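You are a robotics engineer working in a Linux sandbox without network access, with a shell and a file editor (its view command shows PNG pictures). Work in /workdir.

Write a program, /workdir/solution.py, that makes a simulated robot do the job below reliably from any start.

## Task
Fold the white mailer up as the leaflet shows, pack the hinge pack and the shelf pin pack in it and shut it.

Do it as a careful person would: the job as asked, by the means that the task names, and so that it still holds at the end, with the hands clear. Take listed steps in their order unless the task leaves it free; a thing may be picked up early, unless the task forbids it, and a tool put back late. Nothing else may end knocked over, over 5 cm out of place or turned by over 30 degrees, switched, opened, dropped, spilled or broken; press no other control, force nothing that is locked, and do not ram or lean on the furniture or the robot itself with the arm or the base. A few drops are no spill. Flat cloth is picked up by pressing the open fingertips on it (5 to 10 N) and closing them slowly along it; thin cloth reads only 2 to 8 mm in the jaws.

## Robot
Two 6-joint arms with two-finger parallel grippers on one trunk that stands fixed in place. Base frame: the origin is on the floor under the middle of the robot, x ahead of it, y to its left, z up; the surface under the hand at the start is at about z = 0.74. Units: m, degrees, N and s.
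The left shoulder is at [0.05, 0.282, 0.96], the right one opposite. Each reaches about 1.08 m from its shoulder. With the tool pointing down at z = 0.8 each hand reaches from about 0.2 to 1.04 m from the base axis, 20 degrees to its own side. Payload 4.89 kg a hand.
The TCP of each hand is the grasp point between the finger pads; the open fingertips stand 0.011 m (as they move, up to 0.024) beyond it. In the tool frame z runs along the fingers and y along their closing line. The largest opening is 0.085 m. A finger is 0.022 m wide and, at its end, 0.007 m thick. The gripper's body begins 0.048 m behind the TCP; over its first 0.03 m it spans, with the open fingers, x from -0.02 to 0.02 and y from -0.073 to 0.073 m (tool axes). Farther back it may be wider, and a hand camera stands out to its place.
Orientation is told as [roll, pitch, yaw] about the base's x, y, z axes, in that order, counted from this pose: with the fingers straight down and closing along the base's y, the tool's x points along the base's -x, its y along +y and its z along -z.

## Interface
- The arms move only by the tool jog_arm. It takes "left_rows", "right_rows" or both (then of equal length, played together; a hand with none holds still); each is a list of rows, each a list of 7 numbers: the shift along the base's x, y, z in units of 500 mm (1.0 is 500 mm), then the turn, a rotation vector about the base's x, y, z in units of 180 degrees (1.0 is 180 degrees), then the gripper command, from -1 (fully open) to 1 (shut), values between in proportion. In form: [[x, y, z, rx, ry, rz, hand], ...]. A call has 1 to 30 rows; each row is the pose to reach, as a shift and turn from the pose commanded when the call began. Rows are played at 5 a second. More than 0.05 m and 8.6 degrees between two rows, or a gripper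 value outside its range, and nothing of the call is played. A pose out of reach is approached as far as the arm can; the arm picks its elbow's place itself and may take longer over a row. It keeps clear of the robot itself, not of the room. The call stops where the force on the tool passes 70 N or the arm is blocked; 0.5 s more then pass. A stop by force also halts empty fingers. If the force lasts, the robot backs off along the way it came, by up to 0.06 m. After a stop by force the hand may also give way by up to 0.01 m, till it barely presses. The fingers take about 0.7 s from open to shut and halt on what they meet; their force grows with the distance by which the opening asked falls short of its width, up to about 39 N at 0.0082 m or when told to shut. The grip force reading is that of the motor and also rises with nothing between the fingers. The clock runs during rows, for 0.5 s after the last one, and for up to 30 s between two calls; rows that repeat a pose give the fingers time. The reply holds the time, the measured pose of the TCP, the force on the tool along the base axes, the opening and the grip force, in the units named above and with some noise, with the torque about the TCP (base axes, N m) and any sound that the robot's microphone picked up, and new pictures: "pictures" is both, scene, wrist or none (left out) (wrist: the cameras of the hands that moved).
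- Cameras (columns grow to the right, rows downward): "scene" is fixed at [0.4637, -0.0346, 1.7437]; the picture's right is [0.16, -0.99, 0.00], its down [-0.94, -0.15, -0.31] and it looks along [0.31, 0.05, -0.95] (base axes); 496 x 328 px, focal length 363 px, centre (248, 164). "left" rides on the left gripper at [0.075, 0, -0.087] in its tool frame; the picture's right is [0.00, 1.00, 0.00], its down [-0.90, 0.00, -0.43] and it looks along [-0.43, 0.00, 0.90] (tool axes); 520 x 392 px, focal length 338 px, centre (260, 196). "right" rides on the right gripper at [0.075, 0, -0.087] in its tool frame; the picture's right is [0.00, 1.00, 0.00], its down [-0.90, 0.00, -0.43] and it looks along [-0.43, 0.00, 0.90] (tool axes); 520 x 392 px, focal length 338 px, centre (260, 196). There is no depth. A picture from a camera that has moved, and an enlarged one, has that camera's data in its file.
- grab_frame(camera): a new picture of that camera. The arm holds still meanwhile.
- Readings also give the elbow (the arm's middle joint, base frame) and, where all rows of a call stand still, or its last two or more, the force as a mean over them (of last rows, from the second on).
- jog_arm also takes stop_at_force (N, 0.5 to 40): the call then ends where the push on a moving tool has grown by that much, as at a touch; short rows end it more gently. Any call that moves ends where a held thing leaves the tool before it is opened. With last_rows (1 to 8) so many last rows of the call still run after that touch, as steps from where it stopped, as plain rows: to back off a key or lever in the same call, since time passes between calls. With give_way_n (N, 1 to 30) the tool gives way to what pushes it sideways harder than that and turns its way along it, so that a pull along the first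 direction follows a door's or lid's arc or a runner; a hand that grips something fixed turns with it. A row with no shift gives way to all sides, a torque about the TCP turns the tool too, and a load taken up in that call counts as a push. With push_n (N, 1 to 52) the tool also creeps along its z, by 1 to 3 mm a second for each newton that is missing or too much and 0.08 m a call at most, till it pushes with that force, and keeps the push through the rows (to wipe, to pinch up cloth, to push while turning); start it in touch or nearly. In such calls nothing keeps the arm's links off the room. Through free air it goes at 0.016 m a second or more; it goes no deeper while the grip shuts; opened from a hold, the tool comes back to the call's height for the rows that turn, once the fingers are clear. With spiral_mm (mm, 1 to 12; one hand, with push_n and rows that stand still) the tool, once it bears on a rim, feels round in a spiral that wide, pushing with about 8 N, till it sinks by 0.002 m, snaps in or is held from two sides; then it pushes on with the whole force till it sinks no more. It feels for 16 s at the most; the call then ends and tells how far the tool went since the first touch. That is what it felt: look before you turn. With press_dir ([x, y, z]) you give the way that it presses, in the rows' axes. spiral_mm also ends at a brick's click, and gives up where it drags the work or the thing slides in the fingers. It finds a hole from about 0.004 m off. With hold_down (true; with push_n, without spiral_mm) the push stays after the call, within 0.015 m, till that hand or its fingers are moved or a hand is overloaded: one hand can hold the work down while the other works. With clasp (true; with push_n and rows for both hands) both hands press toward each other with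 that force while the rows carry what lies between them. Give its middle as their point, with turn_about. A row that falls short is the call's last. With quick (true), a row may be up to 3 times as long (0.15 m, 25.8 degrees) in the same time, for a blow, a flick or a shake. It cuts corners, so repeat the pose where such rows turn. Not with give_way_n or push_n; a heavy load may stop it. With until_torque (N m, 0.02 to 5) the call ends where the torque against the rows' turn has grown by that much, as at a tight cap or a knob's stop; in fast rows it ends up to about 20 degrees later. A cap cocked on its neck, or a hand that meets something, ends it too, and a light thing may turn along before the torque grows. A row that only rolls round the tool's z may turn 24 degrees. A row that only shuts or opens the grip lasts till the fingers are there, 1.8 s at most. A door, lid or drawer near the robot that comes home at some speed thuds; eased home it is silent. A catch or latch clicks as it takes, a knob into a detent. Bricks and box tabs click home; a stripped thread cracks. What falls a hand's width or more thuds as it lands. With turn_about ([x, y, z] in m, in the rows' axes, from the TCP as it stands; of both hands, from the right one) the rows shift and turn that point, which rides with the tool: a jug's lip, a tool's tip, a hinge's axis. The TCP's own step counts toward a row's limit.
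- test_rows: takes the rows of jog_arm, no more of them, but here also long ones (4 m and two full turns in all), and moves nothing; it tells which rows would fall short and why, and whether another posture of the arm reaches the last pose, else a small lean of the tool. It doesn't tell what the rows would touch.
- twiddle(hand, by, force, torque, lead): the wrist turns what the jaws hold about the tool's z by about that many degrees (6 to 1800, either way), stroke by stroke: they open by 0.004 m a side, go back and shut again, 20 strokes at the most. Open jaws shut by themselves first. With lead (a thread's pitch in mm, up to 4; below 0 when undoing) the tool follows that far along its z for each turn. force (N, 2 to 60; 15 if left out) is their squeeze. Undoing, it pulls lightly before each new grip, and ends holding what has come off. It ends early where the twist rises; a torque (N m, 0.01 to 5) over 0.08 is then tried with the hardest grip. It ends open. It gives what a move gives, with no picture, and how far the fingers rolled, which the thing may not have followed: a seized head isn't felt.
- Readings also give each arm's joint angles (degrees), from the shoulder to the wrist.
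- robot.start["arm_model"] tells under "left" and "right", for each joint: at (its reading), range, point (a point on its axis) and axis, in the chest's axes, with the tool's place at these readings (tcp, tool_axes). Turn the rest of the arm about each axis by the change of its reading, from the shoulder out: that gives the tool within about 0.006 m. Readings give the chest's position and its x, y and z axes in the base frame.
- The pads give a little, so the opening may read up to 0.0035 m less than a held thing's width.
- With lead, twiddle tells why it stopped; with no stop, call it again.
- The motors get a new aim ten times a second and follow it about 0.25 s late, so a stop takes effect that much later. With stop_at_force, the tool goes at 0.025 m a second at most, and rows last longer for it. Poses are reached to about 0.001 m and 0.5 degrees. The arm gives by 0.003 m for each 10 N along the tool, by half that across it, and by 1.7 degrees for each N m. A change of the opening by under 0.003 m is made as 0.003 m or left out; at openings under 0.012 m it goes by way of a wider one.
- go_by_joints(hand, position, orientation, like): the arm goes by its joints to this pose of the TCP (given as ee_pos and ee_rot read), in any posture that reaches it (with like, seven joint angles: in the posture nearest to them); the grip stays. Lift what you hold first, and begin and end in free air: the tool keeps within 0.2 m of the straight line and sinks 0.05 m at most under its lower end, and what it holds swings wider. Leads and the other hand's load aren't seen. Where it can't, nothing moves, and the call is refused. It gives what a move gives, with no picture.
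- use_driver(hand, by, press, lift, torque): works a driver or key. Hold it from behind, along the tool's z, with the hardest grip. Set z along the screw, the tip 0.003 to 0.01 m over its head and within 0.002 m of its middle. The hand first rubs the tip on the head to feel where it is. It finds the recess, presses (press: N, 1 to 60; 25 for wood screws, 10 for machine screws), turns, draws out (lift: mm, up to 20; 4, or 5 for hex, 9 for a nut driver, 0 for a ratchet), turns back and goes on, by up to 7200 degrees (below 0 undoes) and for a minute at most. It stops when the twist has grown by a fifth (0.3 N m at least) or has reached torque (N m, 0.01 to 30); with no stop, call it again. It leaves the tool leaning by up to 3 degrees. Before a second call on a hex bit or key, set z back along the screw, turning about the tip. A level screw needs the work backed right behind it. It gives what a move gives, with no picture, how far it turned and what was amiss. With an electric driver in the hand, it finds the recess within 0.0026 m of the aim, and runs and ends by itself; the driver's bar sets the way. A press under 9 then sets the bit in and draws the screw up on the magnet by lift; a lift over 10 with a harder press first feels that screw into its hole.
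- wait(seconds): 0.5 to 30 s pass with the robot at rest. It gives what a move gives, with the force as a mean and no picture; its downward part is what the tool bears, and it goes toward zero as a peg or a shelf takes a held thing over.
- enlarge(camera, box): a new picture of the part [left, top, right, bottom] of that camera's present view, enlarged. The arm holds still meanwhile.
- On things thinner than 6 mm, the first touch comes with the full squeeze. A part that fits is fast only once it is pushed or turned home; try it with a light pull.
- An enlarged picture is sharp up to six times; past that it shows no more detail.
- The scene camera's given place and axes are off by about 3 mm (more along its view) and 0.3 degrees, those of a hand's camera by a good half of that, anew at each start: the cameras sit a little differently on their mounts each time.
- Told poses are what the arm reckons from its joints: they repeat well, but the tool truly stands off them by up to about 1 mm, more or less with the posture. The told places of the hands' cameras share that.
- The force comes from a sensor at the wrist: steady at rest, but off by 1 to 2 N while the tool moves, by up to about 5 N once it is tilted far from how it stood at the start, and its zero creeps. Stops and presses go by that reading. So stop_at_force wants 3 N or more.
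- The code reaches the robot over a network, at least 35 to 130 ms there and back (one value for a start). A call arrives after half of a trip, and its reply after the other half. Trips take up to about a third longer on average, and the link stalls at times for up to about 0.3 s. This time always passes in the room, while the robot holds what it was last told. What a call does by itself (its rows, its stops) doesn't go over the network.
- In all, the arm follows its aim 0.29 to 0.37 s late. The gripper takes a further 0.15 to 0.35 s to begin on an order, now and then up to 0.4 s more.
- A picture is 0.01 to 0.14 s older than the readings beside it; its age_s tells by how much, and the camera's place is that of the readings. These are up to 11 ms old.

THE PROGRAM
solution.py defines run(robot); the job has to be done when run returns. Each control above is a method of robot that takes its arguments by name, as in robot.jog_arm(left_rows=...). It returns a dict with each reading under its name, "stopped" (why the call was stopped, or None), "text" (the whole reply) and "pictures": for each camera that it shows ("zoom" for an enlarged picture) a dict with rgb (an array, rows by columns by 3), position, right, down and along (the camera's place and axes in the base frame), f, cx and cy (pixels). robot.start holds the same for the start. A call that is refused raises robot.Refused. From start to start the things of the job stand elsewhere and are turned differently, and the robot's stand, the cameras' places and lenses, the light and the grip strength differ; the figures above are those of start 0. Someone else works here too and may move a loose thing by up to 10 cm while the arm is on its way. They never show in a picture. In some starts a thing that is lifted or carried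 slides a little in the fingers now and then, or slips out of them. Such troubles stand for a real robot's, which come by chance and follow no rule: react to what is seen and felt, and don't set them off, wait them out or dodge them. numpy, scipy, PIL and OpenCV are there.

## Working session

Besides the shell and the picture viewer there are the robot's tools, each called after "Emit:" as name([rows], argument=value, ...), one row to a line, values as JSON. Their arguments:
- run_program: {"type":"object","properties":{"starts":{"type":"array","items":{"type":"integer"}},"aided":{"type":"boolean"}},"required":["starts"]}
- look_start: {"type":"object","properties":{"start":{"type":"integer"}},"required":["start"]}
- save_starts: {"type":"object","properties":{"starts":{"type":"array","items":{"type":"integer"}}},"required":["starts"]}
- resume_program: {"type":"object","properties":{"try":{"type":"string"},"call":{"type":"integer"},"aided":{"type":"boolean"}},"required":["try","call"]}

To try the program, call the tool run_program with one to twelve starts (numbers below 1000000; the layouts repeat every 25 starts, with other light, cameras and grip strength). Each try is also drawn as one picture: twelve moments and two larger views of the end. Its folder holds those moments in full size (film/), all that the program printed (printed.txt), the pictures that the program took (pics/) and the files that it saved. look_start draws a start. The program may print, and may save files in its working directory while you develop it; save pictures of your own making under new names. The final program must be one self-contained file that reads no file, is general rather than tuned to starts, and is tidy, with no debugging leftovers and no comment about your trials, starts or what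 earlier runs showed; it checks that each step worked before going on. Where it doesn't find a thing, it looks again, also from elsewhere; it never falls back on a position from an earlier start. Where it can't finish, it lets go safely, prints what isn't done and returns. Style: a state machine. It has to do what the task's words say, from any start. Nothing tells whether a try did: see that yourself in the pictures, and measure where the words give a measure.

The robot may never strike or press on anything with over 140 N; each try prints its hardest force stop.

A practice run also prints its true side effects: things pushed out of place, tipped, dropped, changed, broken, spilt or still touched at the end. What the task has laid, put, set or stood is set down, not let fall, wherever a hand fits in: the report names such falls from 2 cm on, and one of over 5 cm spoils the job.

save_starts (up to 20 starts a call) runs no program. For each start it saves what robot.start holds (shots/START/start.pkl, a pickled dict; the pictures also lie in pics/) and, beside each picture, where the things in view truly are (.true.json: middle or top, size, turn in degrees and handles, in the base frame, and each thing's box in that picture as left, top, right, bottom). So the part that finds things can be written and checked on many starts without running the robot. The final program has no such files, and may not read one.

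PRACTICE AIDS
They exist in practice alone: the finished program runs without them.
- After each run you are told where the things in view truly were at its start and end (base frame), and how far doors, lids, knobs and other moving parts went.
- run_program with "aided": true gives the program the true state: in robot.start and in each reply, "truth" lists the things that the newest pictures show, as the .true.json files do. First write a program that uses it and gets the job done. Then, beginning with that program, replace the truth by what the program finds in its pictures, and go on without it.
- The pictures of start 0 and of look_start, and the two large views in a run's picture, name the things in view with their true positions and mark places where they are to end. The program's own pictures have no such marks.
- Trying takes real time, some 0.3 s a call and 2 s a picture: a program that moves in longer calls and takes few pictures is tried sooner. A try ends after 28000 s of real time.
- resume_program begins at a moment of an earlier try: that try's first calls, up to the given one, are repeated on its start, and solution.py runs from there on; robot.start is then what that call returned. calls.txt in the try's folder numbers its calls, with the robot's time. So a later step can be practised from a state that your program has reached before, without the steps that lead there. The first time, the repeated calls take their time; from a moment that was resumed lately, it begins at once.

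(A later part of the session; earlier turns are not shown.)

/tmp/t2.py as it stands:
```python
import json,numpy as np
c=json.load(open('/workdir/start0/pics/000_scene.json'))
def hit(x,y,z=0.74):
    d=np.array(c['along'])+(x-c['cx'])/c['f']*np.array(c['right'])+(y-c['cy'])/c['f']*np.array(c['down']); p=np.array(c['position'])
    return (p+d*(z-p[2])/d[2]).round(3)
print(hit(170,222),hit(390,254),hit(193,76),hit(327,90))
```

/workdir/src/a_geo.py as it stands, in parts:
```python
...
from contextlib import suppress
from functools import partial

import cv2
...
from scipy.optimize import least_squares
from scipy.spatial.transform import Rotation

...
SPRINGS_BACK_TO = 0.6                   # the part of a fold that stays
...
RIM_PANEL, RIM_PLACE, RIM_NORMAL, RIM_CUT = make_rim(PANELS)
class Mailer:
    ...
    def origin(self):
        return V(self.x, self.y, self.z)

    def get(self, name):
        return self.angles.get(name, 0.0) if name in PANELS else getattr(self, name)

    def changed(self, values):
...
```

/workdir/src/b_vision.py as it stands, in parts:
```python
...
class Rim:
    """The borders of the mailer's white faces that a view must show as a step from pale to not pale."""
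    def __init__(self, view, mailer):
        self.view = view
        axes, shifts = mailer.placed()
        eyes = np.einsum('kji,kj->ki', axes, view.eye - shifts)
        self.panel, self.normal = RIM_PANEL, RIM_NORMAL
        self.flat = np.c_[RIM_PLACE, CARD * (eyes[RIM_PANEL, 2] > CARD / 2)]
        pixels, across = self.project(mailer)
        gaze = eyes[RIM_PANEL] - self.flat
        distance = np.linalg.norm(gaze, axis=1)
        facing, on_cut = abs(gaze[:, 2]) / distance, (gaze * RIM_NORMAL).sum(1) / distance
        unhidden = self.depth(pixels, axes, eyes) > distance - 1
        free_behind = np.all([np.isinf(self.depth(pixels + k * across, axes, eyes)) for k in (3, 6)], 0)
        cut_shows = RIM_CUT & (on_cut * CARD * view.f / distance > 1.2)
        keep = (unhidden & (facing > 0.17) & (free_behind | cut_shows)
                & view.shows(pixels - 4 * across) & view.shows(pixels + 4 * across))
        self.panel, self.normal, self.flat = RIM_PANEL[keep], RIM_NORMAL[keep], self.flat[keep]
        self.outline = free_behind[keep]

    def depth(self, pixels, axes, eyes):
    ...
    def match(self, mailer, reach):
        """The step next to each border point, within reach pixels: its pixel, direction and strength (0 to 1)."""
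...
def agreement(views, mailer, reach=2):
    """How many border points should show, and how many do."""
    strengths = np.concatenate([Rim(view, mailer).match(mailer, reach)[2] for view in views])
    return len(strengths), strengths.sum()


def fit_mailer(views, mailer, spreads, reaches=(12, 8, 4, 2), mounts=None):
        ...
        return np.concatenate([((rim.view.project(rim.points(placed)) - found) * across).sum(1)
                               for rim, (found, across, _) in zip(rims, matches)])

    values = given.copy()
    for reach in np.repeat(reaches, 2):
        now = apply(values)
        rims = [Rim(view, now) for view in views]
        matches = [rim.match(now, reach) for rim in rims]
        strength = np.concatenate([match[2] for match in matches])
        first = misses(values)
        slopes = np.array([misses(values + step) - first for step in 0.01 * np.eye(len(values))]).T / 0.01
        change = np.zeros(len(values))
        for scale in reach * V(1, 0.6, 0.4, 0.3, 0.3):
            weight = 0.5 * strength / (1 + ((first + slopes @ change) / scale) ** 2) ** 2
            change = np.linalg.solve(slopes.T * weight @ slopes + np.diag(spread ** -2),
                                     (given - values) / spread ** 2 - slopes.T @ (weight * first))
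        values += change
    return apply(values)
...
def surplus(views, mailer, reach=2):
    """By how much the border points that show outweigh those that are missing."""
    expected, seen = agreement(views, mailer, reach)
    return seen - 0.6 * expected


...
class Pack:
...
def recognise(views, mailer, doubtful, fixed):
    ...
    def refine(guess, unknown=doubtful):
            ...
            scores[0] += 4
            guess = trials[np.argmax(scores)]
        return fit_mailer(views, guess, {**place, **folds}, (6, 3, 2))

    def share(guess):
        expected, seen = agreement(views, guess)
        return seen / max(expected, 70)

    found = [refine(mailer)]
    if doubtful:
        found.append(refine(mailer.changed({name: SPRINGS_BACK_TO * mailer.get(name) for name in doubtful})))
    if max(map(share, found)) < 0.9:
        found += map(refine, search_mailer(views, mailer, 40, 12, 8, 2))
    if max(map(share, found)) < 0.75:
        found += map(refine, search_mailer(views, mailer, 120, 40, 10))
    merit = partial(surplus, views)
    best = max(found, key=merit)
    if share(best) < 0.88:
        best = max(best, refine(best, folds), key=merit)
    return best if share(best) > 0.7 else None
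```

```bash
cd /workdir && cat src/e_job.py
```

```text
# ---------------------------------------------------------------- the job

OVERHANGING, SETTLED = 68, 100      # from the table's edge to the middle of the base, at first and later
FARTHEST = 775                      # the x up to which a hand gets behind the box
PACK_PLACES = {'hinge pack': V(-28, 4, CARD), 'shelf pin pack': V(29, 4, CARD)}
BENT_BACK = -15                     # the front ears, once the front wall has been bent far enough to stand
SPRUNG_SIDE = {'outer wall': 52, 'wall top': 50, 'inner wall': 68}      # bent over, but not locked
STEPS = {'back_wall': 'raising the back wall', 'front_wall': 'raising the front wall', 'ears': 'folding the ears in',
         'side_walls': 'locking the side walls', 'pack': 'packing the packs', 'flaps': "folding the lid's flaps",
         'shut': 'shutting the lid'}


class Job:
    """Each state looks at what is still to do, does a part of it, and names the next state."""

    def __init__(self, robot):
        self.arms = Arms(robot)
        self.z, self.edge, self.ends = TABLE_Z, None, {}
        self.table_colours, self.mounts = {}, {}
        self.mailer, self.packs, self.packed = None, {}, set()
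        self.views, self.doubtful, self.fixed = [], [], set()
        self.tries, self.held = {}, None
        self.to_do = dict(STEPS)

    # ------------------------------------------------------------ looking

    def view(self, camera, box=None):
        if box is None:
            picture = self.arms.call('grab_frame', camera=camera)['pictures'][camera]
        else:
            picture = self.arms.call('enlarge', camera=camera, box=box)['pictures']['zoom']
        view = View(camera, picture, self.arms.grippers(camera), self.table_colours.get(camera))
        view.remount(self.mounts.get(camera, np.zeros(6)))
        self.table_colours.setdefault(camera, view.table_colour)
        return view

    def raise_hands(self, goals):
        """Lifts the hands over everything on the table and takes them to their goals."""
        arms, ways = self.arms, {}
        height = 250 if self.mailer and self.mailer.get('back wall') > 5 else 60
        for s in goals:
            u, v, z = arms.pose(s)[0]
            ways[s] = [to((u, v, z + 50)), to((u, v, max(z + 50, height)), RX(20) @ DOWN)] if z < height - 10 else []
        try:
            arms.move_both({s: ways[s] + [goal] for s, goal in goals.items()})
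        except OutOfReach:
            for s, goal in goals.items():
                for waypoint in ways[s] + [goal]:
                    with suppress(OutOfReach):
                        arms.move(s, [waypoint])

    def look(self, eye, target, roll=0):
        """Both hands' views; eye and target are those of the right hand, and the left one mirrors them."""
        self.raise_hands({s: looking(V(*eye) * (s, 1, 1), V(*target) * (s, 1, 1), roll * s) for s in SIDES})
        return [self.view(side) for side in SIDES.values()]

    def at_table(self, x=0):
        self.arms.work_at((x, 0, self.z), -90)

    def at_mailer(self):
        self.arms.work_at(self.mailer.origin(), self.mailer.yaw)

    def overview(self):
        """The fixed camera's view, with the arms out of its way."""
        self.at_table()
        self.raise_hands({s: to((480 * s, 380, 300), DOWN, 0) for s in SIDES})
        return self.view('scene')

    def on_table(self, x, y):
        """Whether a place is on the table and not in the box."""
        c, s = cos_sin(self.mailer.yaw)
        dx, dy = x - self.mailer.x, y - self.mailer.y
        in_box = (abs(c * dx + s * dy) < HALF_WIDTH) & (abs(c * dy - s * dx) < HALF_DEPTH) & bool(self.fixed)
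        return (x > self.edge) & (x < self.edge + 560) & (y < self.ends[-1]) & (y > -self.ends[1]) & ~in_box

    def look_at_mailer(self, attempt):
        """One hand looks from nearer the robot than the other, so that no wall is edge-on to both."""
        if self.mailer.get('back wall') > 5:
            self.at_mailer()
            eyes = (((-130, -250, 350), (130, -120, 380)), ((-200, -110, 450), (200, -260, 420)))[attempt]
            goals = {s: looking(V(*eye), (10 * s, 10, 40)) for s, eye in zip(SIDES, eyes)}
        else:
            self.at_table(self.edge + OVERHANGING)
            eye = ((120, -30, 430), (200, -90, 470))[attempt]
            goals = {s: looking(V(*eye) * (s, 1, 1), (20 * s, 60, 0)) for s in SIDES}
        self.raise_hands(goals)
        return [self.view(side) for side in SIDES.values()]

    def find_mailer(self, views, mailer):
        """Searches the whole table for a mailer that is folded like the given one."""
        guesses = search_mailer(views, mailer.changed({'x': 760, 'y': 0, 'yaw': -90}), 300, 180, 14)
        guesses = [fit_mailer(views, guess, {'x': 20, 'y': 20, 'yaw': 10}, (6, 3, 2)) for guess in guesses]
        best = max(guesses, key=lambda guess: surplus(views, guess))
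        if surplus(views, best) < 10:
            raise Failed('the mailer is not seen on the table')
        self.mailer = best

    def inspect(self):
        """Measures the mailer anew, unless nothing has been touched since the last look."""
        for attempt in range(0 if self.views else 2):
            views = self.look_at_mailer(attempt)
            found = recognise(views, self.mailer, self.doubtful, self.fixed)
            if found:
                self.mailer, self.views, self.doubtful = found, views, []
                break
        if not self.views:
            self.begin('finding the mailer')
            self.find_mailer([self.overview()], self.mailer)
            return self.inspect()
        self.at_mailer()
        return self.mailer

    def begin(self, task, limit=4, folds=None):
        """Counts a try at a task, and notes the angles that it should leave."""
        self.tries[task] = self.tries.get(task, 0) + 1
        if self.tries[task] > limit:
            raise GivenUp(f'{task} did not succeed in {limit} tries')
        self.views = []
        if folds:
            self.expect(folds)

    def expect(self, folds):
        self.mailer = self.mailer.changed(folds)
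        self.doubtful = list(dict.fromkeys([*self.doubtful, *folds]))
        self.fixed -= set(folds)

    def fix(self, creases):
        """Notes that these creases are locked at a right angle."""
        self.fixed.update(creases)
        self.mailer = self.mailer.changed(dict.fromkeys(self.fixed, 90))
        self.doubtful = [name for name in self.doubtful if name not in self.fixed]

    def seek_pack(self, name):
        """Looks for a pack all over the table: with the fixed camera, then with those of the hands."""
        scene = self.overview()
        for spot in find_spots(scene, self.z, self.on_table):
            half = V(90, 60) * scene.f / np.linalg.norm(spot - scene.eye)
            middle = np.clip(scene.project(spot), half, 2 * scene.centre - half)
            self.note_packs([self.view('scene', [*map(float, middle - half), *map(float, middle + half)])])
            if len(self.packs) + len(self.packed) == len(PACKS):
                return
        self.at_table(self.edge)
        for u, v in ((400, 90), (400, 270), (140, 270), (140, 90)):
            if name not in self.packs:
                self.note_packs(self.look((u, min(v - 110, FARTHEST - 30 - self.edge), 370), (u, v, 0)))
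        if name not in self.packs:
            raise Failed(f'the {name} is not seen on the table')

    def note_packs(self, views):
        for name in PACKS:
            for view in views:
                if name not in self.packs and name not in self.packed:
                    pack = find_pack(view, name, self.z, self.on_table)
                    if pack:
                        self.packs[name] = pack

    # ------------------------------------------------------------ handling the packs

    def grasp_for(self, s, pack, any_way):
        """A grip within reach: (yaw of its frame, tilt, width). It is across the pack unless any_way allows more."""
        heading = np.degrees(np.arctan2(pack.foot[1] + 330 * s, pack.foot[0]))
        for quarter in (0, 1) if any_way else (0,):
            yaw = heading - 90 + wrap(pack.yaw + 90 * quarter - heading, 180)
            self.arms.work_at(pack.foot, yaw)
            for tilt in (15, 30):
                tip, axes, *_ = self.grip(tilt)
                if self.arms.reaches(s, [to(tip - 130 * axes[:, 2], axes), to(tip + (0, 6, 0)), to(tip + (0, 6, 35))]):
                    return yaw, tilt, pack.size[1 - quarter]
        return None

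    @staticmethod
    def grip(tilt, lift=0, opening=None):
        """The hand round a pack whose foot is at the origin, or so far above it."""
        axes = RX(tilt) @ DOWN
        return to(V(0, 2, bulk(axes) + 4.5 + lift), axes, opening)

    def pick(self, s, name, any_way):
        """Lifts a pack, looking at it twice on the way down; gives the grip's tilt and width."""
        arms, pack = self.arms, self.packs.pop(name)
        grasp = self.grasp_for(s, pack, any_way)
        if not grasp:
            raise Failed(f'the {name} is out of reach')
        yaw, tilt, width = grasp
        tip, axes, *_ = self.grip(tilt)
        arms.move(s, [to(tip + (0, -60, 240), axes, WIDE)])
        for distance in (130, 50):
            arms.move(s, [to(tip - distance * axes[:, 2])])
            seen = find_pack(self.view(SIDES[s]), name, self.z, self.on_table)
            if not seen or np.linalg.norm(seen.foot - pack.foot) > 25 or abs(wrap(seen.yaw - pack.yaw, 180)) > 20:
                if seen:
                    self.packs[name] = seen
                raise Failed(f'the {name} is no longer where it was')
            yaw, pack = yaw + wrap(seen.yaw - pack.yaw, 180), seen
            arms.work_at(pack.foot, yaw)
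        opening = min(WIDE, width + 26)
        arms.move(s, [to(tip + (0, -3, 22), axes, opening)] + STILL)
        if arms.move(s, [to(tip)], stop_at_force=8):
            raise Failed(f'the fingers met something beside the {name}')
        arms.move(s, [to(opening=width - 4), to(), to(opening=0)] + STILL * 3)
        self.held = s, tilt, pack.foot, yaw
        self.carry(s, name, width, [self.grip(tilt, 25)])
        return tilt, width

    def carry(self, s, name, width, waypoints):
        for way in (None, waypoints):
            if way:
                self.arms.move(s, way, 150)
            if abs(self.arms.opening(s) - width + 1) > 6:
                raise Failed(f'the {name} is not between the fingers')

    def set_down(self, s, name, tilt, width):
        """Lowers the pack on to the origin until it bears there, and lets go."""
        arms = self.arms
        self.carry(s, name, width, [self.grip(tilt, 25)])
        arms.move(s, [self.grip(tilt, -4)], stop_at_force=4)
        tip, axes, _ = arms.pose(s)
        self.held = None
        arms.move(s, [to(opening=width + 8)] + STILL * 3)
        arms.move(s, [to(tip - 30 * axes[:, 2], speed=80), to(tip - 90 * axes[:, 2])])

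    def move_aside(self, name):
        """Lays a pack beside the place of work, lengthwise along x."""
        s = -1 if self.packs[name].foot[1] > 0 else 1
        place = self.free_place(s, name)
        tilt, width = self.pick(s, name, any_way=True)
        self.arms.work_at(place, -90 if width < PACKS[name][0] else -90 - 90 * s)
        self.set_down(s, name, tilt, width)
        seen = find_pack(self.view(SIDES[s]), name, self.z, self.on_table)
        if seen:
            self.packs[name] = seen

    def swept_outline(self):
        """Points of the mailer's outline on its way to the place of work."""
        axes, shifts = self.mailer.placed()
        outline = np.einsum('kij,kj->ki', axes[RIM_PANEL, :, :2], RIM_PLACE) + shifts[RIM_PANEL]
        return np.vstack([outline + t * self.way_to_edge() for t in np.linspace(0, 1, 6)])[:, :2]

    def way_to_edge(self):
        middle = self.mailer.origin() + RZ(self.mailer.yaw) @ BLANK_MIDDLE
        return V(self.edge + OVERHANGING + BLANK_MIDDLE[1], 0, self.z) - middle

    def in_the_way(self, place, margin):
        return abs(place[1]) < 290 + margin or np.linalg.norm(self.swept_outline() - place[:2], axis=1).min() < margin

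    def free_place(self, s, name):
        for out in (385, 420, 455, 490):
            for back in (110, 170, 230, 60):
                place = V(self.edge + back, -s * out, self.z)
                if (out < self.ends[s] - 50 and not self.in_the_way(place, 75)
                        and all(np.linalg.norm(pack.foot - place) > 110
                                for pack in self.packs.values() if pack.name != name)):
                    return place
        raise Failed('there is no free place for a pack')

    # ------------------------------------------------------------ the states

    def survey(self):
        self.begin('finding the mailer and the table')
        views = [self.overview()]
        if self.tries['finding the mailer and the table'] > 1:
            views = self.look((150, 520, 500), (50, 700, 0))
        self.find_mailer(views, Mailer(0, 0, 0, self.z))
        edge = find_table_edge(views[0], self.z)
        if edge is None:
            raise Failed('the edge of the table is not seen')
        self.at_table(edge)
        sides = self.look((400, 30, 430), (400, 85, 0))
        edges = [find_table_edge(view, self.z, edge - 70, edge + 80) for view in sides]
        if None in edges or np.ptp(edges) > 10:
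            raise Failed('the edge of the table is not seen from both hands')
        self.edge = np.mean(edges)
        self.ends = {s: find_table_end(view, self.z, self.edge, s) for s, view in zip(SIDES, sides)}
        self.note_packs(sides)
        return self.make_room

    def make_room(self):
        for name in PACKS:
            if name not in self.packs:
                self.begin('finding the packs', 8)
                self.seek_pack(name)
        for name, pack in self.packs.items():
            if self.in_the_way(pack.foot, 60):
                self.begin(f'moving the {name} aside', 6)
                self.move_aside(name)
                return self.make_room
        return self.align

    def align(self):
        """Slides the blank under two fingertips until its front wall overhangs the table's edge."""
        arms, mailer = self.arms, self.inspect()
        way, twist = self.way_to_edge(), wrap(-90 - mailer.yaw)
        if abs(twist) < 2 and abs(way[0]) < 4 and abs(way[1]) < 15:
            return self.back_wall if self.mounts else self.calibrate
        self.begin('sliding the blank to the edge', 20)
        # The fingers slip on the card, so it follows them by about half.
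        twist = np.clip(twist / 0.45, -120, 120) if np.linalg.norm(way) < 70 else 0
        way *= min(1 / 0.55, 90 / np.linalg.norm(way))
        middle, apart = (V(0, 0, 0), 125) if mailer.get('back wall') > 20 else (BLANK_MIDDLE, 90)
        arms.work_at(mailer.origin() + RZ(mailer.yaw) @ middle, -90)
        axes = {s: RY(22 * s) @ RX(12) @ DOWN for s in SIDES}
        on_card = CARD + bulk(axes[1])

        def finger(s, part, z):
            return way @ arms.axes * (part - 0.22) + RZ(twist * (part - 0.5)) @ V(apart * s, 0, 0) + (0, 0, z)

        arms.move_both({s: [to(finger(s, 0, 60), axes[s], 0), to(finger(s, 0, on_card + 3))] for s in SIDES})
        arms.move_both({s: STILL * 4 for s in SIDES}, push_n=6, press_dir=[0, 0, -1])
        heights = {s: arms.tip(s)[2] for s in SIDES}
        parts = np.linspace(0, 1, int(abs(twist) / 12) + 3)[1:]
        arms.move_both({s: [to(finger(s, part, heights[s])) for part in parts] + STILL for s in SIDES}, 60,
                       push_n=6, press_dir=[0, 0, -1], stop_at_force=25)
        arms.move_both({s: [to(arms.pose(s)[0] + (0, 0, 20))] for s in SIDES})
        yaw = mailer.yaw + 0.45 * twist
        x, y, _ = arms.origin + 0.55 * way - RZ(yaw) @ middle
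        self.mailer = mailer.changed({'x': x, 'y': y, 'yaw': yaw})
        return self.align

    def calibrate(self):
        """The flat blank, seen from two places by each hand, shows how the cameras really sit."""
        self.inspect()
        views = self.views + self.look((230, 40, 270), (120, 40, 0), 80)
        mounts = dict.fromkeys(SIDES.values())
        mailer = fit_mailer(views, self.mailer, {'x': 20, 'y': 20, 'yaw': 10}, mounts=mounts)
        expected, seen = agreement(views, mailer)
        if seen < 0.85 * expected:
            self.begin('checking the cameras')
            return self.align
        self.mailer, self.mounts = mailer, mounts
        edges = [find_table_edge(view, self.z, self.edge - 25, self.edge + 25) for view in views]
        self.edge = np.median([edge for edge in edges if edge] or [self.edge])
        return self.back_wall

    def overhangs(self):
        return abs(self.mailer.x - self.edge - OVERHANGING) < 8 and abs(wrap(self.mailer.yaw + 90)) < 5

    def back_wall(self):
        angle = self.inspect().get('back wall')
        if angle > 65:
            return self.front_wall
        if angle < 12 and not self.overhangs():
            return self.align
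        self.begin('raising the back wall', folds={'back wall': 80})
        self.mailer.angles.setdefault('lid', 0)
        fold_back_wall(self.arms, angle)
        return self.back_wall

    def front_wall(self):
        angle = self.inspect().get('front wall')
        if angle > (82 if self.tries.get('raising the front wall', 0) < 2 else 75):
            return self.ears
        if angle < 25 and not self.overhangs():
            return self.align
        self.begin('raising the front wall',
                   folds={'front wall': 87, 'left front ear': BENT_BACK, 'right front ear': BENT_BACK})
        fold_front_wall(self.arms, angle)
        return self.front_wall

    def hold_front_wall(self, s, y=None):
        """Takes the mailer by its front wall, and brings it back from the table's edge to where both hands reach it."""
        mailer = self.mailer
        place = mailer.changed({'x': min(self.edge + SETTLED, FARTHEST), 'yaw': np.clip(mailer.yaw, -93, -87),
                                'y': np.clip(mailer.y, -15, 15) if y is None else y})
        take_front_wall(self.arms, s, mailer.get('front wall'), 33 if self.packed else 26, place)
        self.mailer = place

    def settled(self):
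        return -20 < self.mailer.x - min(self.edge + SETTLED, FARTHEST) < 10 and abs(wrap(self.mailer.yaw + 90)) < 7

    def slide_box(self, y):
        self.begin('sliding the box', 6)
        s = -1 if y > self.mailer.y else 1
        self.hold_front_wall(s, y)
        leave_front_wall(self.arms, s)

    def ears(self):
        mailer = self.inspect()
        for s in (1, -1):
            ears = {f'{SIDES[s]} {name} ear': end for name, end in (('back', 1), ('front', -1))}
            ears = {name: end for name, end in ears.items() if mailer.get(name) < 72}
            if ears:
                self.begin(f'folding the {SIDES[s]} ears in', folds=dict.fromkeys(ears, 90))
                self.hold_front_wall(-s)
                for name, end in ears.items():
                    fold_ear(self.arms, s, end, mailer.get(name), 90 - mailer.get('back wall') if end > 0 else 0)
                leave_front_wall(self.arms, -s)
                return self.ears
        return self.side_walls

    def side_walls(self):
        arms, mailer = self.arms, self.inspect()
        loose = [s for s in (1, -1) if f'{SIDES[s]} inner wall' not in self.fixed
                 or mailer.get(f'{SIDES[s]} outer wall') < 80]
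        if not loose:
            self.fix(name for name in PANELS if name.endswith(('wall', 'ear')))
            return self.pack
        if abs(mailer.y) > 30 or not self.settled():
            self.slide_box(0)
            return self.side_walls
        self.begin('folding the side walls')
        wall = mailer.get('back wall')
        if len(loose) == 1:
            arms.move(-loose[0], [to((-EAR_CREASE * loose[0], -40, 100), ASTRIDE, 26)])
        for s in loose:
            outer, top, inner = folds = [f'{SIDES[s]} {name}' for name in SPRUNG_SIDE]
            sprung, first = mailer.get(outer) > 25, s != loose[-1]
            if not first:
                take_side_wall(arms, -s)
                if len(loose) == 2:
                    leave_side(arms, s)
            elif sprung:
                take_ears(arms, -s)
            else:
                self.expect({'back wall': 80})
                draw_back_wall_up(arms, s, wall)
                take_ears(arms, -s)
                leave_side(arms, s)
            self.expect(dict(zip(folds, SPRUNG_SIDE.values())))
            (catch_side if sprung else raise_side)(arms, s)
            if first and sprung:
                leave_side(arms, -s)
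                draw_back_wall_up(arms, -s, wall)
            lock_side(arms, s)
            self.expect({outer: 90, 'front wall': 90, 'back wall': 90})
            self.fix([top, inner])
        for hand in (-s, s):
            leave_side(arms, hand)
        return self.side_walls

    def pack(self):
        arms, mailer = self.arms, self.inspect()
        self.packed = {name for name in PACKS if max(area_in_box(view, name, mailer) for view in self.views) > 100}
        for name, place in PACK_PLACES.items():
            if name in self.packed:
                self.packs.pop(name, None)
                continue
            if name not in self.packs:
                self.begin('finding the packs', 8)
                self.seek_pack(name)
                return self.pack
            y = self.packs[name].foot[1]
            s = -1 if y > mailer.y else 1
            short_of_room = s * (np.clip(y + 290 * s, -200, 200) - mailer.y)
            if short_of_room > 15 or not self.settled():
                self.slide_box(mailer.y + s * max(short_of_room, 0))
                return self.pack
            self.begin(f'packing the {name}', 6)
            if not self.grasp_for(s, self.packs[name], any_way=False):
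                self.move_aside(name)
                return self.pack
            tilt, width = self.pick(s, name, any_way=False)
            arms.work_at(mailer.origin() + RZ(mailer.yaw) @ place, mailer.yaw)
            tip, axes, *_ = self.grip(tilt)
            beside = 170 * s - place[0]
            clear_of_the_wing = to(tip + (arms.pose(s)[0][0], -12, 25), axes)
            self.carry(s, name, width, [clear_of_the_wing, to(tip + (beside + 25 * s, -12, 25)), to(tip + (beside, -12, 70))])
            self.carry(s, name, width, [to(tip + (0, -5, 70)), to(tip + (0, 0, 60))])
            self.set_down(s, name, tilt, width)
            return self.pack
        return self.flaps

    def flaps(self):
        arms, mailer = self.arms, self.inspect()
        lid = mailer.get('back wall') + mailer.get('lid') - 90
        for s in (1, -1):
            name = f'{SIDES[s]} lid wing'
            if mailer.get(name) < 86:
                self.begin(f'folding the {name}', folds={name: 95})
                self.hold_front_wall(-s)
                fold_wing(arms, s, lid)
                leave_front_wall(arms, -s)
                return self.flaps
        if mailer.get('tuck flap') < 50:
            self.begin('folding the tuck flap', folds={'tuck flap': 63})
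            self.hold_front_wall(1)
            fold_tuck_flap(arms, lid, mailer.get('tuck flap'))
            leave_front_wall(arms, 1)
            return self.flaps
        return self.shut

    def shut(self):
        lid = self.inspect().get('lid')
        if lid > 85:
            return None
        if lid < 20 and (abs(self.mailer.y) > 30 or not self.settled()):
            self.slide_box(0)
            return self.shut
        self.begin('shutting the lid', folds={'lid': 91, 'tuck flap': 88})
        shut_lid(self.arms, lid)
        return self.shut

    # ------------------------------------------------------------ the machine

    def put_back(self):
        """Lowers a pack that is still between the fingers on to the place that it was taken from."""
        arms, (s, tilt, foot, yaw), self.held = self.arms, self.held, None
        if arms.opening(s) > 12:
            arms.move(s, [to((*arms.pose(s)[0][:2], 85))])
            arms.work_at(foot, yaw)
            arms.move(s, [self.grip(tilt, 75), self.grip(tilt, 30)], 150)
            arms.move(s, [self.grip(tilt, -4)], stop_at_force=4)

    def let_go(self):
        """Opens the fingers a little and draws both hands back along them."""
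        arms, self.views = self.arms, []
        for s in SIDES:
            arms.follow(s)
        if self.held:
            with suppress(Failed):
                self.put_back()
        for s in SIDES:
            tip, axes, _ = arms.pose(s)
            if tip[2] < 240:
                with suppress(Failed):
                    arms.move(s, [to(opening=min(WIDE, arms.opening(s) + 20))] + STILL * 2
                              + [to(tip - 70 * axes[:, 2], speed=100)])

    def stand_clear(self):
        self.let_go()
        self.at_table()
        with suppress(Failed):
            self.raise_hands({s: to((300 * s, 450, 350), DOWN) for s in SIDES})

    def work(self):
        state, troubles = self.survey, 0
        while state:
            try:
                following = state()
            except (Failed, ValueError, cv2.error) as trouble:
                troubles += 1
                print(f'In "{state.__name__}", {trouble}.')
                if troubles > 14:
                    raise GivenUp('too many steps went wrong')
                self.let_go()
            else:
                if following not in (state, self.align):
                    self.to_do.pop(state.__name__, None)
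                state = following


def run(robot):
    job = Job(robot)
    try:
        job.work()
        print('The mailer is folded, packed and shut.')
    except GivenUp as reason:
        job.stand_clear()
        print(f'Given up, since {reason}. Not done: {", ".join(job.to_do.values())}.')
```

```bash
cd /workdir && for f in dev/lk.py dev/t2.py dev/t3.py dev/t4.py dev/t5.py mk.sh rs.sh xs.sh; do echo "=== $f"; cat $f; done; nproc
```

```text
=== dev/lk.py
exec(open('/workdir/dev/vt.py').read())
def looks(run):
    return [eval(l) for l in open(f'/workdir/runs/{run}/looks.txt')]
def load(run,L):
    vs=[]
    for k in L['views']:
        d=rec(run,k); v=View(d['camera'],d['picture'],d['grippers'],np.float32(L['colours'][d['camera']])); v.d=d
        v.remount(V(*L['mounts'].get(d['camera'],[0]*6))); vs.append(v)
    return vs,Mailer(*L['guess']),Mailer(*L['true'])
def find(run,k):
    return [L for L in looks(run) if k in L['views']][0]
=== dev/t2.py
exec(open('/workdir/dev/lk.py').read())
import sys,os
from multiprocessing import Pool
def one(a):
    run,L=a; vs,g,t=load(run,L)
    m=recognise(vs,g,L['doubtful'],set(L['fixed']))
    if m is None: return f"{run} {L['views']} None"
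    e,n=agreement(vs,m); d=V(m.x-t.x,m.y-t.y,wrap(m.yaw-t.yaw))
    bad=[f'{k}={m.get(k):.0f}/{t.get(k):.0f}' for k in t.angles if abs(m.get(k)-t.get(k))>6 and k in L['fresh']]
    if bad or n/e<0.88 or abs(d).max()>2.5: return f"{run} {L['views']} {n/e:.2f} {d.round(1)} {bad}"
jobs=[(os.path.basename(r),L) for p in sys.argv[1:] for r in sorted(glob.glob('/workdir/runs/'+p+'_*')) if os.path.exists(r+'/looks.txt') for L in looks(os.path.basename(r)) if L['guess'][4]]
with Pool(4) as p:
    for r in p.imap(one,jobs):
        if r: print(r)
print(len(jobs))
=== dev/t3.py
exec(open('/workdir/dev/lk.py').read())
import sys,os
from multiprocessing import Pool
def one(a):
    run,L=a; vs,g,t=load(run,L)
    m=recognise(vs,g,L['doubtful'],set(L['fixed']))
    if m is None: return f"{run} {L['views']} None"
    e,n=agreement(vs,m)
    return f"{run} {L['views']} {n/e:.2f} "+' '.join(f"{k[0]+k.split()[1][0]}={m.get(k):.0f}/{t.get(k):.0f}" for k in L['doubtful'] if k.endswith('ear'))
jobs=[(os.path.basename(r),L) for p in sys.argv[1:] for r in sorted(glob.glob('/workdir/runs/'+p+'_*')) if os.path.exists(r+'/looks.txt') for L in looks(os.path.basename(r)) if any(k.endswith('ear') for k in L['doubtful'])]
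with Pool(2) as p:
    for r in p.imap(one,jobs): print(r)
=== dev/t4.py
exec(open('/workdir/dev/lk.py').read())
import sys,os
from multiprocessing import Pool
key=sys.argv[1]
def one(a):
    run,L=a; vs,g,t=load(run,L); t0=time.process_time()
    m=recognise(vs,g,L['doubtful'],set(L['fixed']))
    if m is None: return f"{run} {L['views']} None"
    e,n=agreement(vs,m)
    return f"{run} {L['views']} {n/e:.2f} {surplus(vs,m):.0f} {time.process_time()-t0:.1f}s "+' '.join(f"{k}={m.get(k):.0f}/{t.get(k):.0f}" for k in t.angles if k in L['doubtful'] or abs(m.get(k)-t.get(k))>7)
jobs=[(os.path.basename(r),L) for p in sys.argv[2:] for r in sorted(glob.glob('/workdir/runs/'+p+'_*')) if os.path.exists(r+'/looks.txt') for L in looks(os.path.basename(r)) if key in L['doubtful']]
with Pool(2) as p:
    for r in p.imap(one,jobs): print(r)
=== dev/t5.py
exec(open('/workdir/dev/lk.py').read())
import sys,os,inspect as I
from multiprocessing import Pool
from scipy.spatial import cKDTree
src=open('/workdir/src/b_vision.py').read()
rs=src[src.index('class Rim'):src.index('def agreement')]
exec(rs.replace('class Rim','class Rim2').replace("unhidden & (facing > 0.17) & (free_behind | cut_shows)","unhidden & ((facing > 0.17) & free_behind | cut_shows)"))
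def sc(vs,m,R,reach):
    out=[]
    for v in vs:
        r=R(v,m); px,_,st=r.match(m,reach)
        w=1/cKDTree(px).query_ball_point(px,2.5,return_length=True) if len(px) else st
        out.append((len(st),st.sum(),w.sum(),(w*st).sum()))
    e,n,we,wn=np.sum(out,0)
    return [n-.6*e,n-.75*e,wn-.6*we,wn-.75*we]
def one(a):
    run,L=a; vs,g,t=load(run,L); res=[]
    t=Mailer(t.x,t.y,t.yaw,t.z,{k:(t.get(k) if k in L['fresh'] else g.get(k)) for k in g.angles})
    m=fit_mailer(vs,t,{'x':15,'y':15,'yaw':5,**{k:2 for k in t.angles if k not in L['fixed']}},(4,2))
    for k in L['doubtful']:
        if not k.endswith('ear') or k not in L['fresh']: continue
        an=np.arange(-90,101,10); T=t.get(k)
        S=np.array([sum((sc(vs,m.changed({k:a}),R,re_) for R in (Rim,Rim2) for re_ in (3,2)),[]) for a in [m.get(k),*an]])
        wrong=(an<65) if T>72 else (an>=72)
        res.append((run,k,T,S[0]-S[1:][wrong].max(0)))
    return res
jobs=[(os.path.basename(r),L) for p in sys.argv[1:] for r in sorted(glob.glob('/workdir/runs/'+p+'_*')) if os.path.exists(r+'/looks.txt') for L in looks(os.path.basename(r)) if any(k.endswith('ear') for k in L['doubtful'])]
with Pool(2) as p: R=sum(p.map(one,jobs),[])
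print('cols: Rim r3 [.6 .75 dd.6 dd.75] | Rim r2 | Rim2 r3 | Rim2 r2')
for name,f in (('front folded',lambda r:'front' in r[1] and r[2]>72),('front not',lambda r:'front' in r[1] and r[2]<=72),('back folded',lambda r:'back' in r[1] and r[2]>72)):
    M=np.array([r[3] for r in R if f(r)]); print(name,len(M)); print(' min',M.min(0)); print(' p10',np.percentile(M,10,0)); print(' med',np.median(M,0))
=== mk.sh
#!/bin/bash
cd /workdir
if [ -z "$1" ]; then cat src/*.py > solution.py; else cat src/*.py dev/overlay.py dev/$1.py > solution.py; fi
python3 -m py_compile solution.py
=== rs.sh
#!/bin/bash
# short result per start: troubles, repeated tasks, stops, last true angles
cd /workdir; n=${1:-$(ls runs | sort -V | tail -1 | cut -c1-3)}
for d in runs/${n}_start${2:-*}; do L=$d/log.txt; echo "== $d g=$(grep -m1 -oE 'hold_down:[0-9]+\].* g[0-9]+' $L | grep -oE '[0-9]+$')"
grep -E '^BEGIN' $L | sed -E 's/ call.*//; s/BEGIN //' | uniq -c | awk '$1>1 || /finding the (packs|mailer$)|sliding the box|cameras/' | sed -E 's/  +/ /g' | tr '\n' ';'; echo
grep -E '^PRINT|FELLSHORT|LOOK.*none|thud' $L | grep -v 'is folded' | W=150 ./cl.sh | head -8
grep -E 'STOP' $L | grep -vE 'set_down|left the tool' | W=200 ./cl.sh | head -4
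grep -E '^LOOK' $L | awk '{split($4,a,"/"); if (a[1]<0.88) print}' | W=150 ./cl.sh | head -4
grep -A12 Traceback $d/printed.txt | tail -5; done
=== xs.sh
#!/bin/bash
# xs.sh statefile first last
cd /workdir; (echo "STATE=$(cat $1)"; echo "FIRST='$2'; LAST='$3'"; cat dev/x1.py) > dev/x.py; ./mk.sh x
2
```

```bash
cd /workdir && cp -r src src_bak8 && python3 - <<'EOF'
import re
p='src/b_vision.py'; s=open(p).read()
s=s.replace("""        facing, on_cut = abs(gaze[:, 2]) / distance, (gaze * RIM_NORMAL).sum(1) / distance
""","""        facing, on_cut = abs(gaze[:, 2]) / distance > 0.17, (gaze * RIM_NORMAL).sum(1) / distance
""")
s=s.replace("""        keep = (unhidden & (facing > 0.17) & (free_behind | cut_shows)
""","""        keep = (unhidden & (facing & free_behind | cut_shows)
""")
s=s.replace("""        self.outline = free_behind[keep]
""","""        self.facing, self.outline = facing[keep], (facing & free_behind)[keep]
""")
s=s.replace('''    """How many border points should show, and how many do."""
    strengths = np.concatenate([Rim(view, mailer).match(mailer, reach)[2] for view in views])
    return len(strengths), strengths.sum()
''','''    """How many border points should show, and how many do. Points that coincide in a picture count as one."""
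    expected = seen = 0
    for view in views:
        pixels, _, strength = Rim(view, mailer).match(mailer, reach)
        weight = 1 / (cdist(pixels, pixels) < 3 * view.f / np.linalg.norm(view.eye - mailer.origin())).sum(1)
        expected, seen = expected + weight.sum(), seen + weight @ strength
    return expected, seen
''')
s=s.replace("""        strength = np.concatenate([match[2] for match in matches])
""","""        strength = np.concatenate([match[2] * rim.facing for rim, match in zip(rims, matches)])
""")
s=s.replace("""    found = [refine(mailer)]
    if doubtful:
        found.append(refine(mailer.changed({name: SPRINGS_BACK_TO * mailer.get(name) for name in doubtful})))
""","""    found = [refine(mailer)]
    if doubtful:
        found.append(refine(mailer.changed({name: SPRINGS_BACK_TO * mailer.get(name) for name in doubtful})))
""")
s=s.replace("""    merit = partial(surplus, views)
    best = max(found, key=merit)
""","""    best = max(found, key=merit)
""")
s=s.replace("""    found = [refine(mailer)]
""","""    def merit(guess):
        return surplus(views, guess) + 3 * (guess is found[0])

    found = [refine(mailer)]
""")
open(p,'w').write(s)
p='src/a_geo.py'; s=open(p).read()
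s=s.replace("from functools import partial\n","").replace("from scipy.spatial.transform","from scipy.spatial.distance import cdist\nfrom scipy.spatial.transform")
open(p,'w').write(s)
EOF
grep -n partial src/*.py dev/overlay.py dev/vis.py; cat dev/vt.py | head -30; cat dev/vis.py | head -80; ls runs | cut -c1-3 | uniq -c | tail -12
```

```text
import pickle,glob,time
for f in ('a_geo','b_vision'): exec(open(f'/workdir/src/{f}.py').read())
np.set_printoptions(precision=1,suppress=True,linewidth=200)
def rec(run,k): return pickle.load(open(glob.glob(f'/workdir/runs/{run}/**/v{k:03d}.pkl',recursive=True)[0],'rb'))
def view(run,k,tc=None):
    d=rec(run,k); v=View(d['camera'],d['picture'],d['grippers'],tc); v.d=d; return v
def draw(v,m=None,packs=(),reach=2,sc=1):
    im=cv2.resize(v.rgb.astype(np.uint8),None,fx=sc,fy=sc); hid=cv2.resize(v.hidden,None,fx=sc,fy=sc)>0.5; im[hid]=im[hid]//2+(0,0,90)
    if m is not None:
        r=Rim(v,m); px,_=r.project(m); st=r.match(m,reach)[2]
        for p,s in zip(px,st): cv2.circle(im,tuple(int(x) for x in np.round((p+.5)*sc-.5)),1,(0,200,0) if s>.5 else (255,0,0),-1)
    for p in packs:
        if p is not None:
            for q in v.project(p.corners()): cv2.circle(im,tuple(int(x) for x in np.round((q+.5)*sc-.5)),2,(0,0,255),-1)
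    return im
def save(ims,cols,name='/workdir/pics/m.png',scale=1):
    h=max(i.shape[0] for i in ims); w=max(i.shape[1] for i in ims)
    ims=[np.pad(i,((0,h-i.shape[0]),(0,w-i.shape[1]),(0,0))) for i in ims]; ims+=[ims[0]*0]*(-len(ims)%cols)
    im=np.vstack([np.hstack(ims[i:i+cols]) for i in range(0,len(ims),cols)])
    cv2.imwrite(name,cv2.resize(im,None,fx=scale,fy=scale,interpolation=cv2.INTER_AREA)[...,::-1])

      1 055
      1 056
      1 057
      1 058
      4 059
      1 060
      1 061
      6 062
      1 063
      1 064
      6 065
      6 066
```

```bash
cd /workdir && (time python3 dev/t3.py 066 065) 2>&1 | awk '{print}' | cut -c1-130 | tail -60
```

```text
066_start13 [27, 28] 0.97 lf=-15/-15 rf=-15/-15
066_start13 [29, 30] 0.95 rb=90/90 rf=90/91
066_start13 [31, 32] 0.96 lb=92/92 lf=93/92
066_start20 [24, 25] 0.99 lf=-13/-14 rf=-14/-14
066_start20 [26, 27] 0.94 rb=89/89 rf=90/92
066_start20 [28, 29] 0.96 rf=90/95
066_start20 [30, 31] 0.97 rf=90/97
066_start20 [32, 33] 0.96 rf=90/97
066_start22 [31, 32] 0.98 lf=-17/-17 rf=-16/-17
066_start22 [33, 34] 0.98 rb=89/89 rf=90/92
066_start22 [35, 36] 0.97 rf=90/96
066_start22 [37, 38] 0.97 rf=90/96
066_start22 [39, 40] 0.96 lb=92/92 lf=93/90
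066_start23 [28, 29] 0.97 lf=-14/-14 rf=-15/-14
066_start23 [30, 31] 0.96 rb=90/89 rf=90/92
066_start23 [32, 33] 0.95 lb=90/86 lf=90/92
066_start23 [34, 35] 0.95 lf=90/96
066_start23 [36, 37] 0.94 lf=90/98
066_start23 [38, 39] 0.93 lf=90/98
066_start4 [41, 42] 0.96 lf=-14/-14 rf=-15/-14
066_start4 [43, 44] 0.96 rb=91/90 rf=90/93
066_start4 [45, 46] 0.94 lb=92/92 lf=90/92
066_start7 [24, 25] 0.95 lf=-13/-13 rf=-14/-13
066_start7 [26, 27] 0.97 rb=91/90 rf=90/92
066_start7 [28, 29] 0.96 lb=92/92 lf=95/93
065_start10 [30, 31] 0.92 lf=-13/-14 rf=-14/-14
065_start10 [32, 33] 0.92 rb=90/89 rf=90/91
065_start10 [34, 35] 0.95 lb=92/92 lf=94/92
065_start11 [37, 38] 0.99 lf=-15/-15 rf=-14/-15
065_start11 [39, 40] 0.98 rb=91/90 rf=90/92
065_start11 [41, 42] 0.96 lb=92/92 lf=90/91
065_start15 [29, 30] 0.93 lf=-13/-13 rf=-13/-13
065_start15 [31, 32] 0.95 rb=89/90 rf=90/91
065_start15 [33, 34] 0.95 lb=92/93 lf=90/93
065_start16 [23, 24] 0.98 lf=-15/-15 rf=-15/-15
065_start16 [25, 26] 0.98 rb=90/90 rf=90/92
065_start16 [27, 28] 0.97 lb=93/93 lf=93/91
065_start17 [20, 21] 0.99 lf=-13/-13 rf=-14/-13
065_start17 [22, 23] 0.97 rb=90/89 rf=90/93
065_start17 [24, 25] 0.95 lb=93/93 lf=97/93
065_start8 [21, 22] 0.97 lf=-19/-20 rf=-19/-20
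065_start8 [23, 24] 0.96 rb=89/90 rf=90/92
065_start8 [25, 26] 0.97 lb=91/91 lf=93/91

real	0m57.329s
user	1m51.985s
sys	0m0.212s
```

```bash
cd /workdir && sed -i 's/Pool(4)/Pool(2)/' dev/t2.py && (time timeout 560 python3 dev/t2.py 059 060 061 062 063 064 065 066) 2>&1 | cut -c1-150 | tail -60
```

```text
059_start12 [53, 54] 0.86 [-1.8  2.1 -0.4] ['lid=100/91']
059_start24 [32, 33] 0.88 [-1.3 -0.8  0.4] ['left front ear=90/-79', 'right wall top=90/83']
059_start24 [36, 37] 0.90 [-1.9 -0.3  0.1] ['left front ear=90/-79', 'right wall top=90/83']
059_start24 [40, 41] 0.90 [-1.5 -0.5  0.3] ['left front ear=90/-79', 'right wall top=90/83']
059_start24 [42, 43] 0.91 [-1.3 -1.3  0. ] ['left front ear=90/-78', 'right wall top=90/83']
059_start24 [44, 45] 0.93 [-0.7 -0.8 -0.3] ['left front ear=90/-78', 'right wall top=90/83']
059_start24 [46, 47] 0.94 [-1.1 -0.3  0.7] ['left front ear=90/-78', 'right wall top=90/84']
059_start24 [48, 49] 0.78 [-1.1  1.4  0.1] ['left front ear=90/-78', 'right wall top=90/84']
062_start0 [58, 59] 0.86 [-1.1  0.2 -0. ] []
062_start2 [34, 35] 0.92 [-1.  -0.3 -0. ] ['left front ear=80/89']
062_start3 [48, 49] 0.85 [-0.4  2.2 -0.1] []
062_start5 [26, 27] 0.85 [-0.6  0.5 -0.1] []
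062_start5 [28, 29] 0.84 [-0.5 -0.6 -0.3] []
062_start5 [32, 33] 0.88 [-0.3  0.  -0. ] ['right back ear=-85/89']
062_start5 [36, 37] 0.86 [-1.3 -0.1 -0.1] []
062_start5 [40, 41] 0.88 [-0.9 -0.1 -0.1] []
062_start5 [44, 45] 0.86 [-0.5  0.6 -0.1] []
062_start5 [48, 49] 0.80 [ 1.4  1.9 -0.2] []
062_start6 [37, 38] 0.86 [ 0.2  1.5 -0.4] []
062_start6 [45, 46] 0.89 [ 0.6  1.9 -0.3] ['lid=99/91']
063_start5 [3, 4] 0.84 [-0.7  2.2  0.2] []
064_start5 [1, 2] 0.80 [-0.7  2.5 -0.2] []
064_start5 [3, 4] 0.84 [ 0.7 -0.2  0.3] ['lid=104/92']
065_start10 [52, 53] 0.83 [-1.5  1.4  0.5] []
065_start11 [59, 60] 0.86 [-1.1  2.3  0.2] []
065_start15 [35, 36] 0.91 [-1.4  0.2 -0.2] ['right back ear=-90/89']
065_start15 [51, 52] 0.88 [-1.4  1.6 -0.4] []
065_start16 [45, 46] 0.89 [-0.2  1.8 -0.5] ['lid=100/91']
065_start17 [26, 27] 0.93 [-1.1 -0.5  0.3] ['left front ear=80/89', 'right back ear=75/89']
065_start17 [60, 61] 0.89 [-1.7  3.1 -0.2] []
065_start8 [19, 20] 0.98 [ 2.6  2.1 -0.1] []
065_start8 [39, 40] 0.91 [2.7 1.6 0.1] []
065_start8 [43, 44] 0.90 [ 1.1  3.6 -0.1] []
066_start20 [30, 31] 0.97 [-0.6  0.1 -0.3] ['right front ear=90/97']
066_start20 [32, 33] 0.96 [-0.3 -0.4 -0.3] ['right front ear=90/97']
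066_start22 [35, 36] 0.97 [ 0.4  0.5 -0.3] ['right front ear=90/96']
066_start22 [37, 38] 0.97 [ 0.1  0.2 -0.3] ['right front ear=90/96']
066_start22 [39, 40] 0.96 [-0.1 -0.1 -0.3] ['right front ear=90/96']
066_start22 [57, 58] 0.88 [-0.5 -1.3 -0.2] []
066_start23 [34, 35] 0.95 [0.8 0.1 0.1] ['left front ear=90/96']
066_start23 [36, 37] 0.94 [ 0.1  0.1 -0.1] ['left front ear=90/98']
066_start23 [38, 39] 0.93 [-0.2 -0.1 -0.2] ['left front ear=90/98']
066_start4 [63, 64] 0.91 [-0.2  2.   0.4] ['lid=100/91']
066_start7 [30, 31] 0.91 [-1.5  0.2 -0.2] ['right back ear=-90/89']
252

real	4m55.701s
user	9m44.603s
sys	0m0.688s
```

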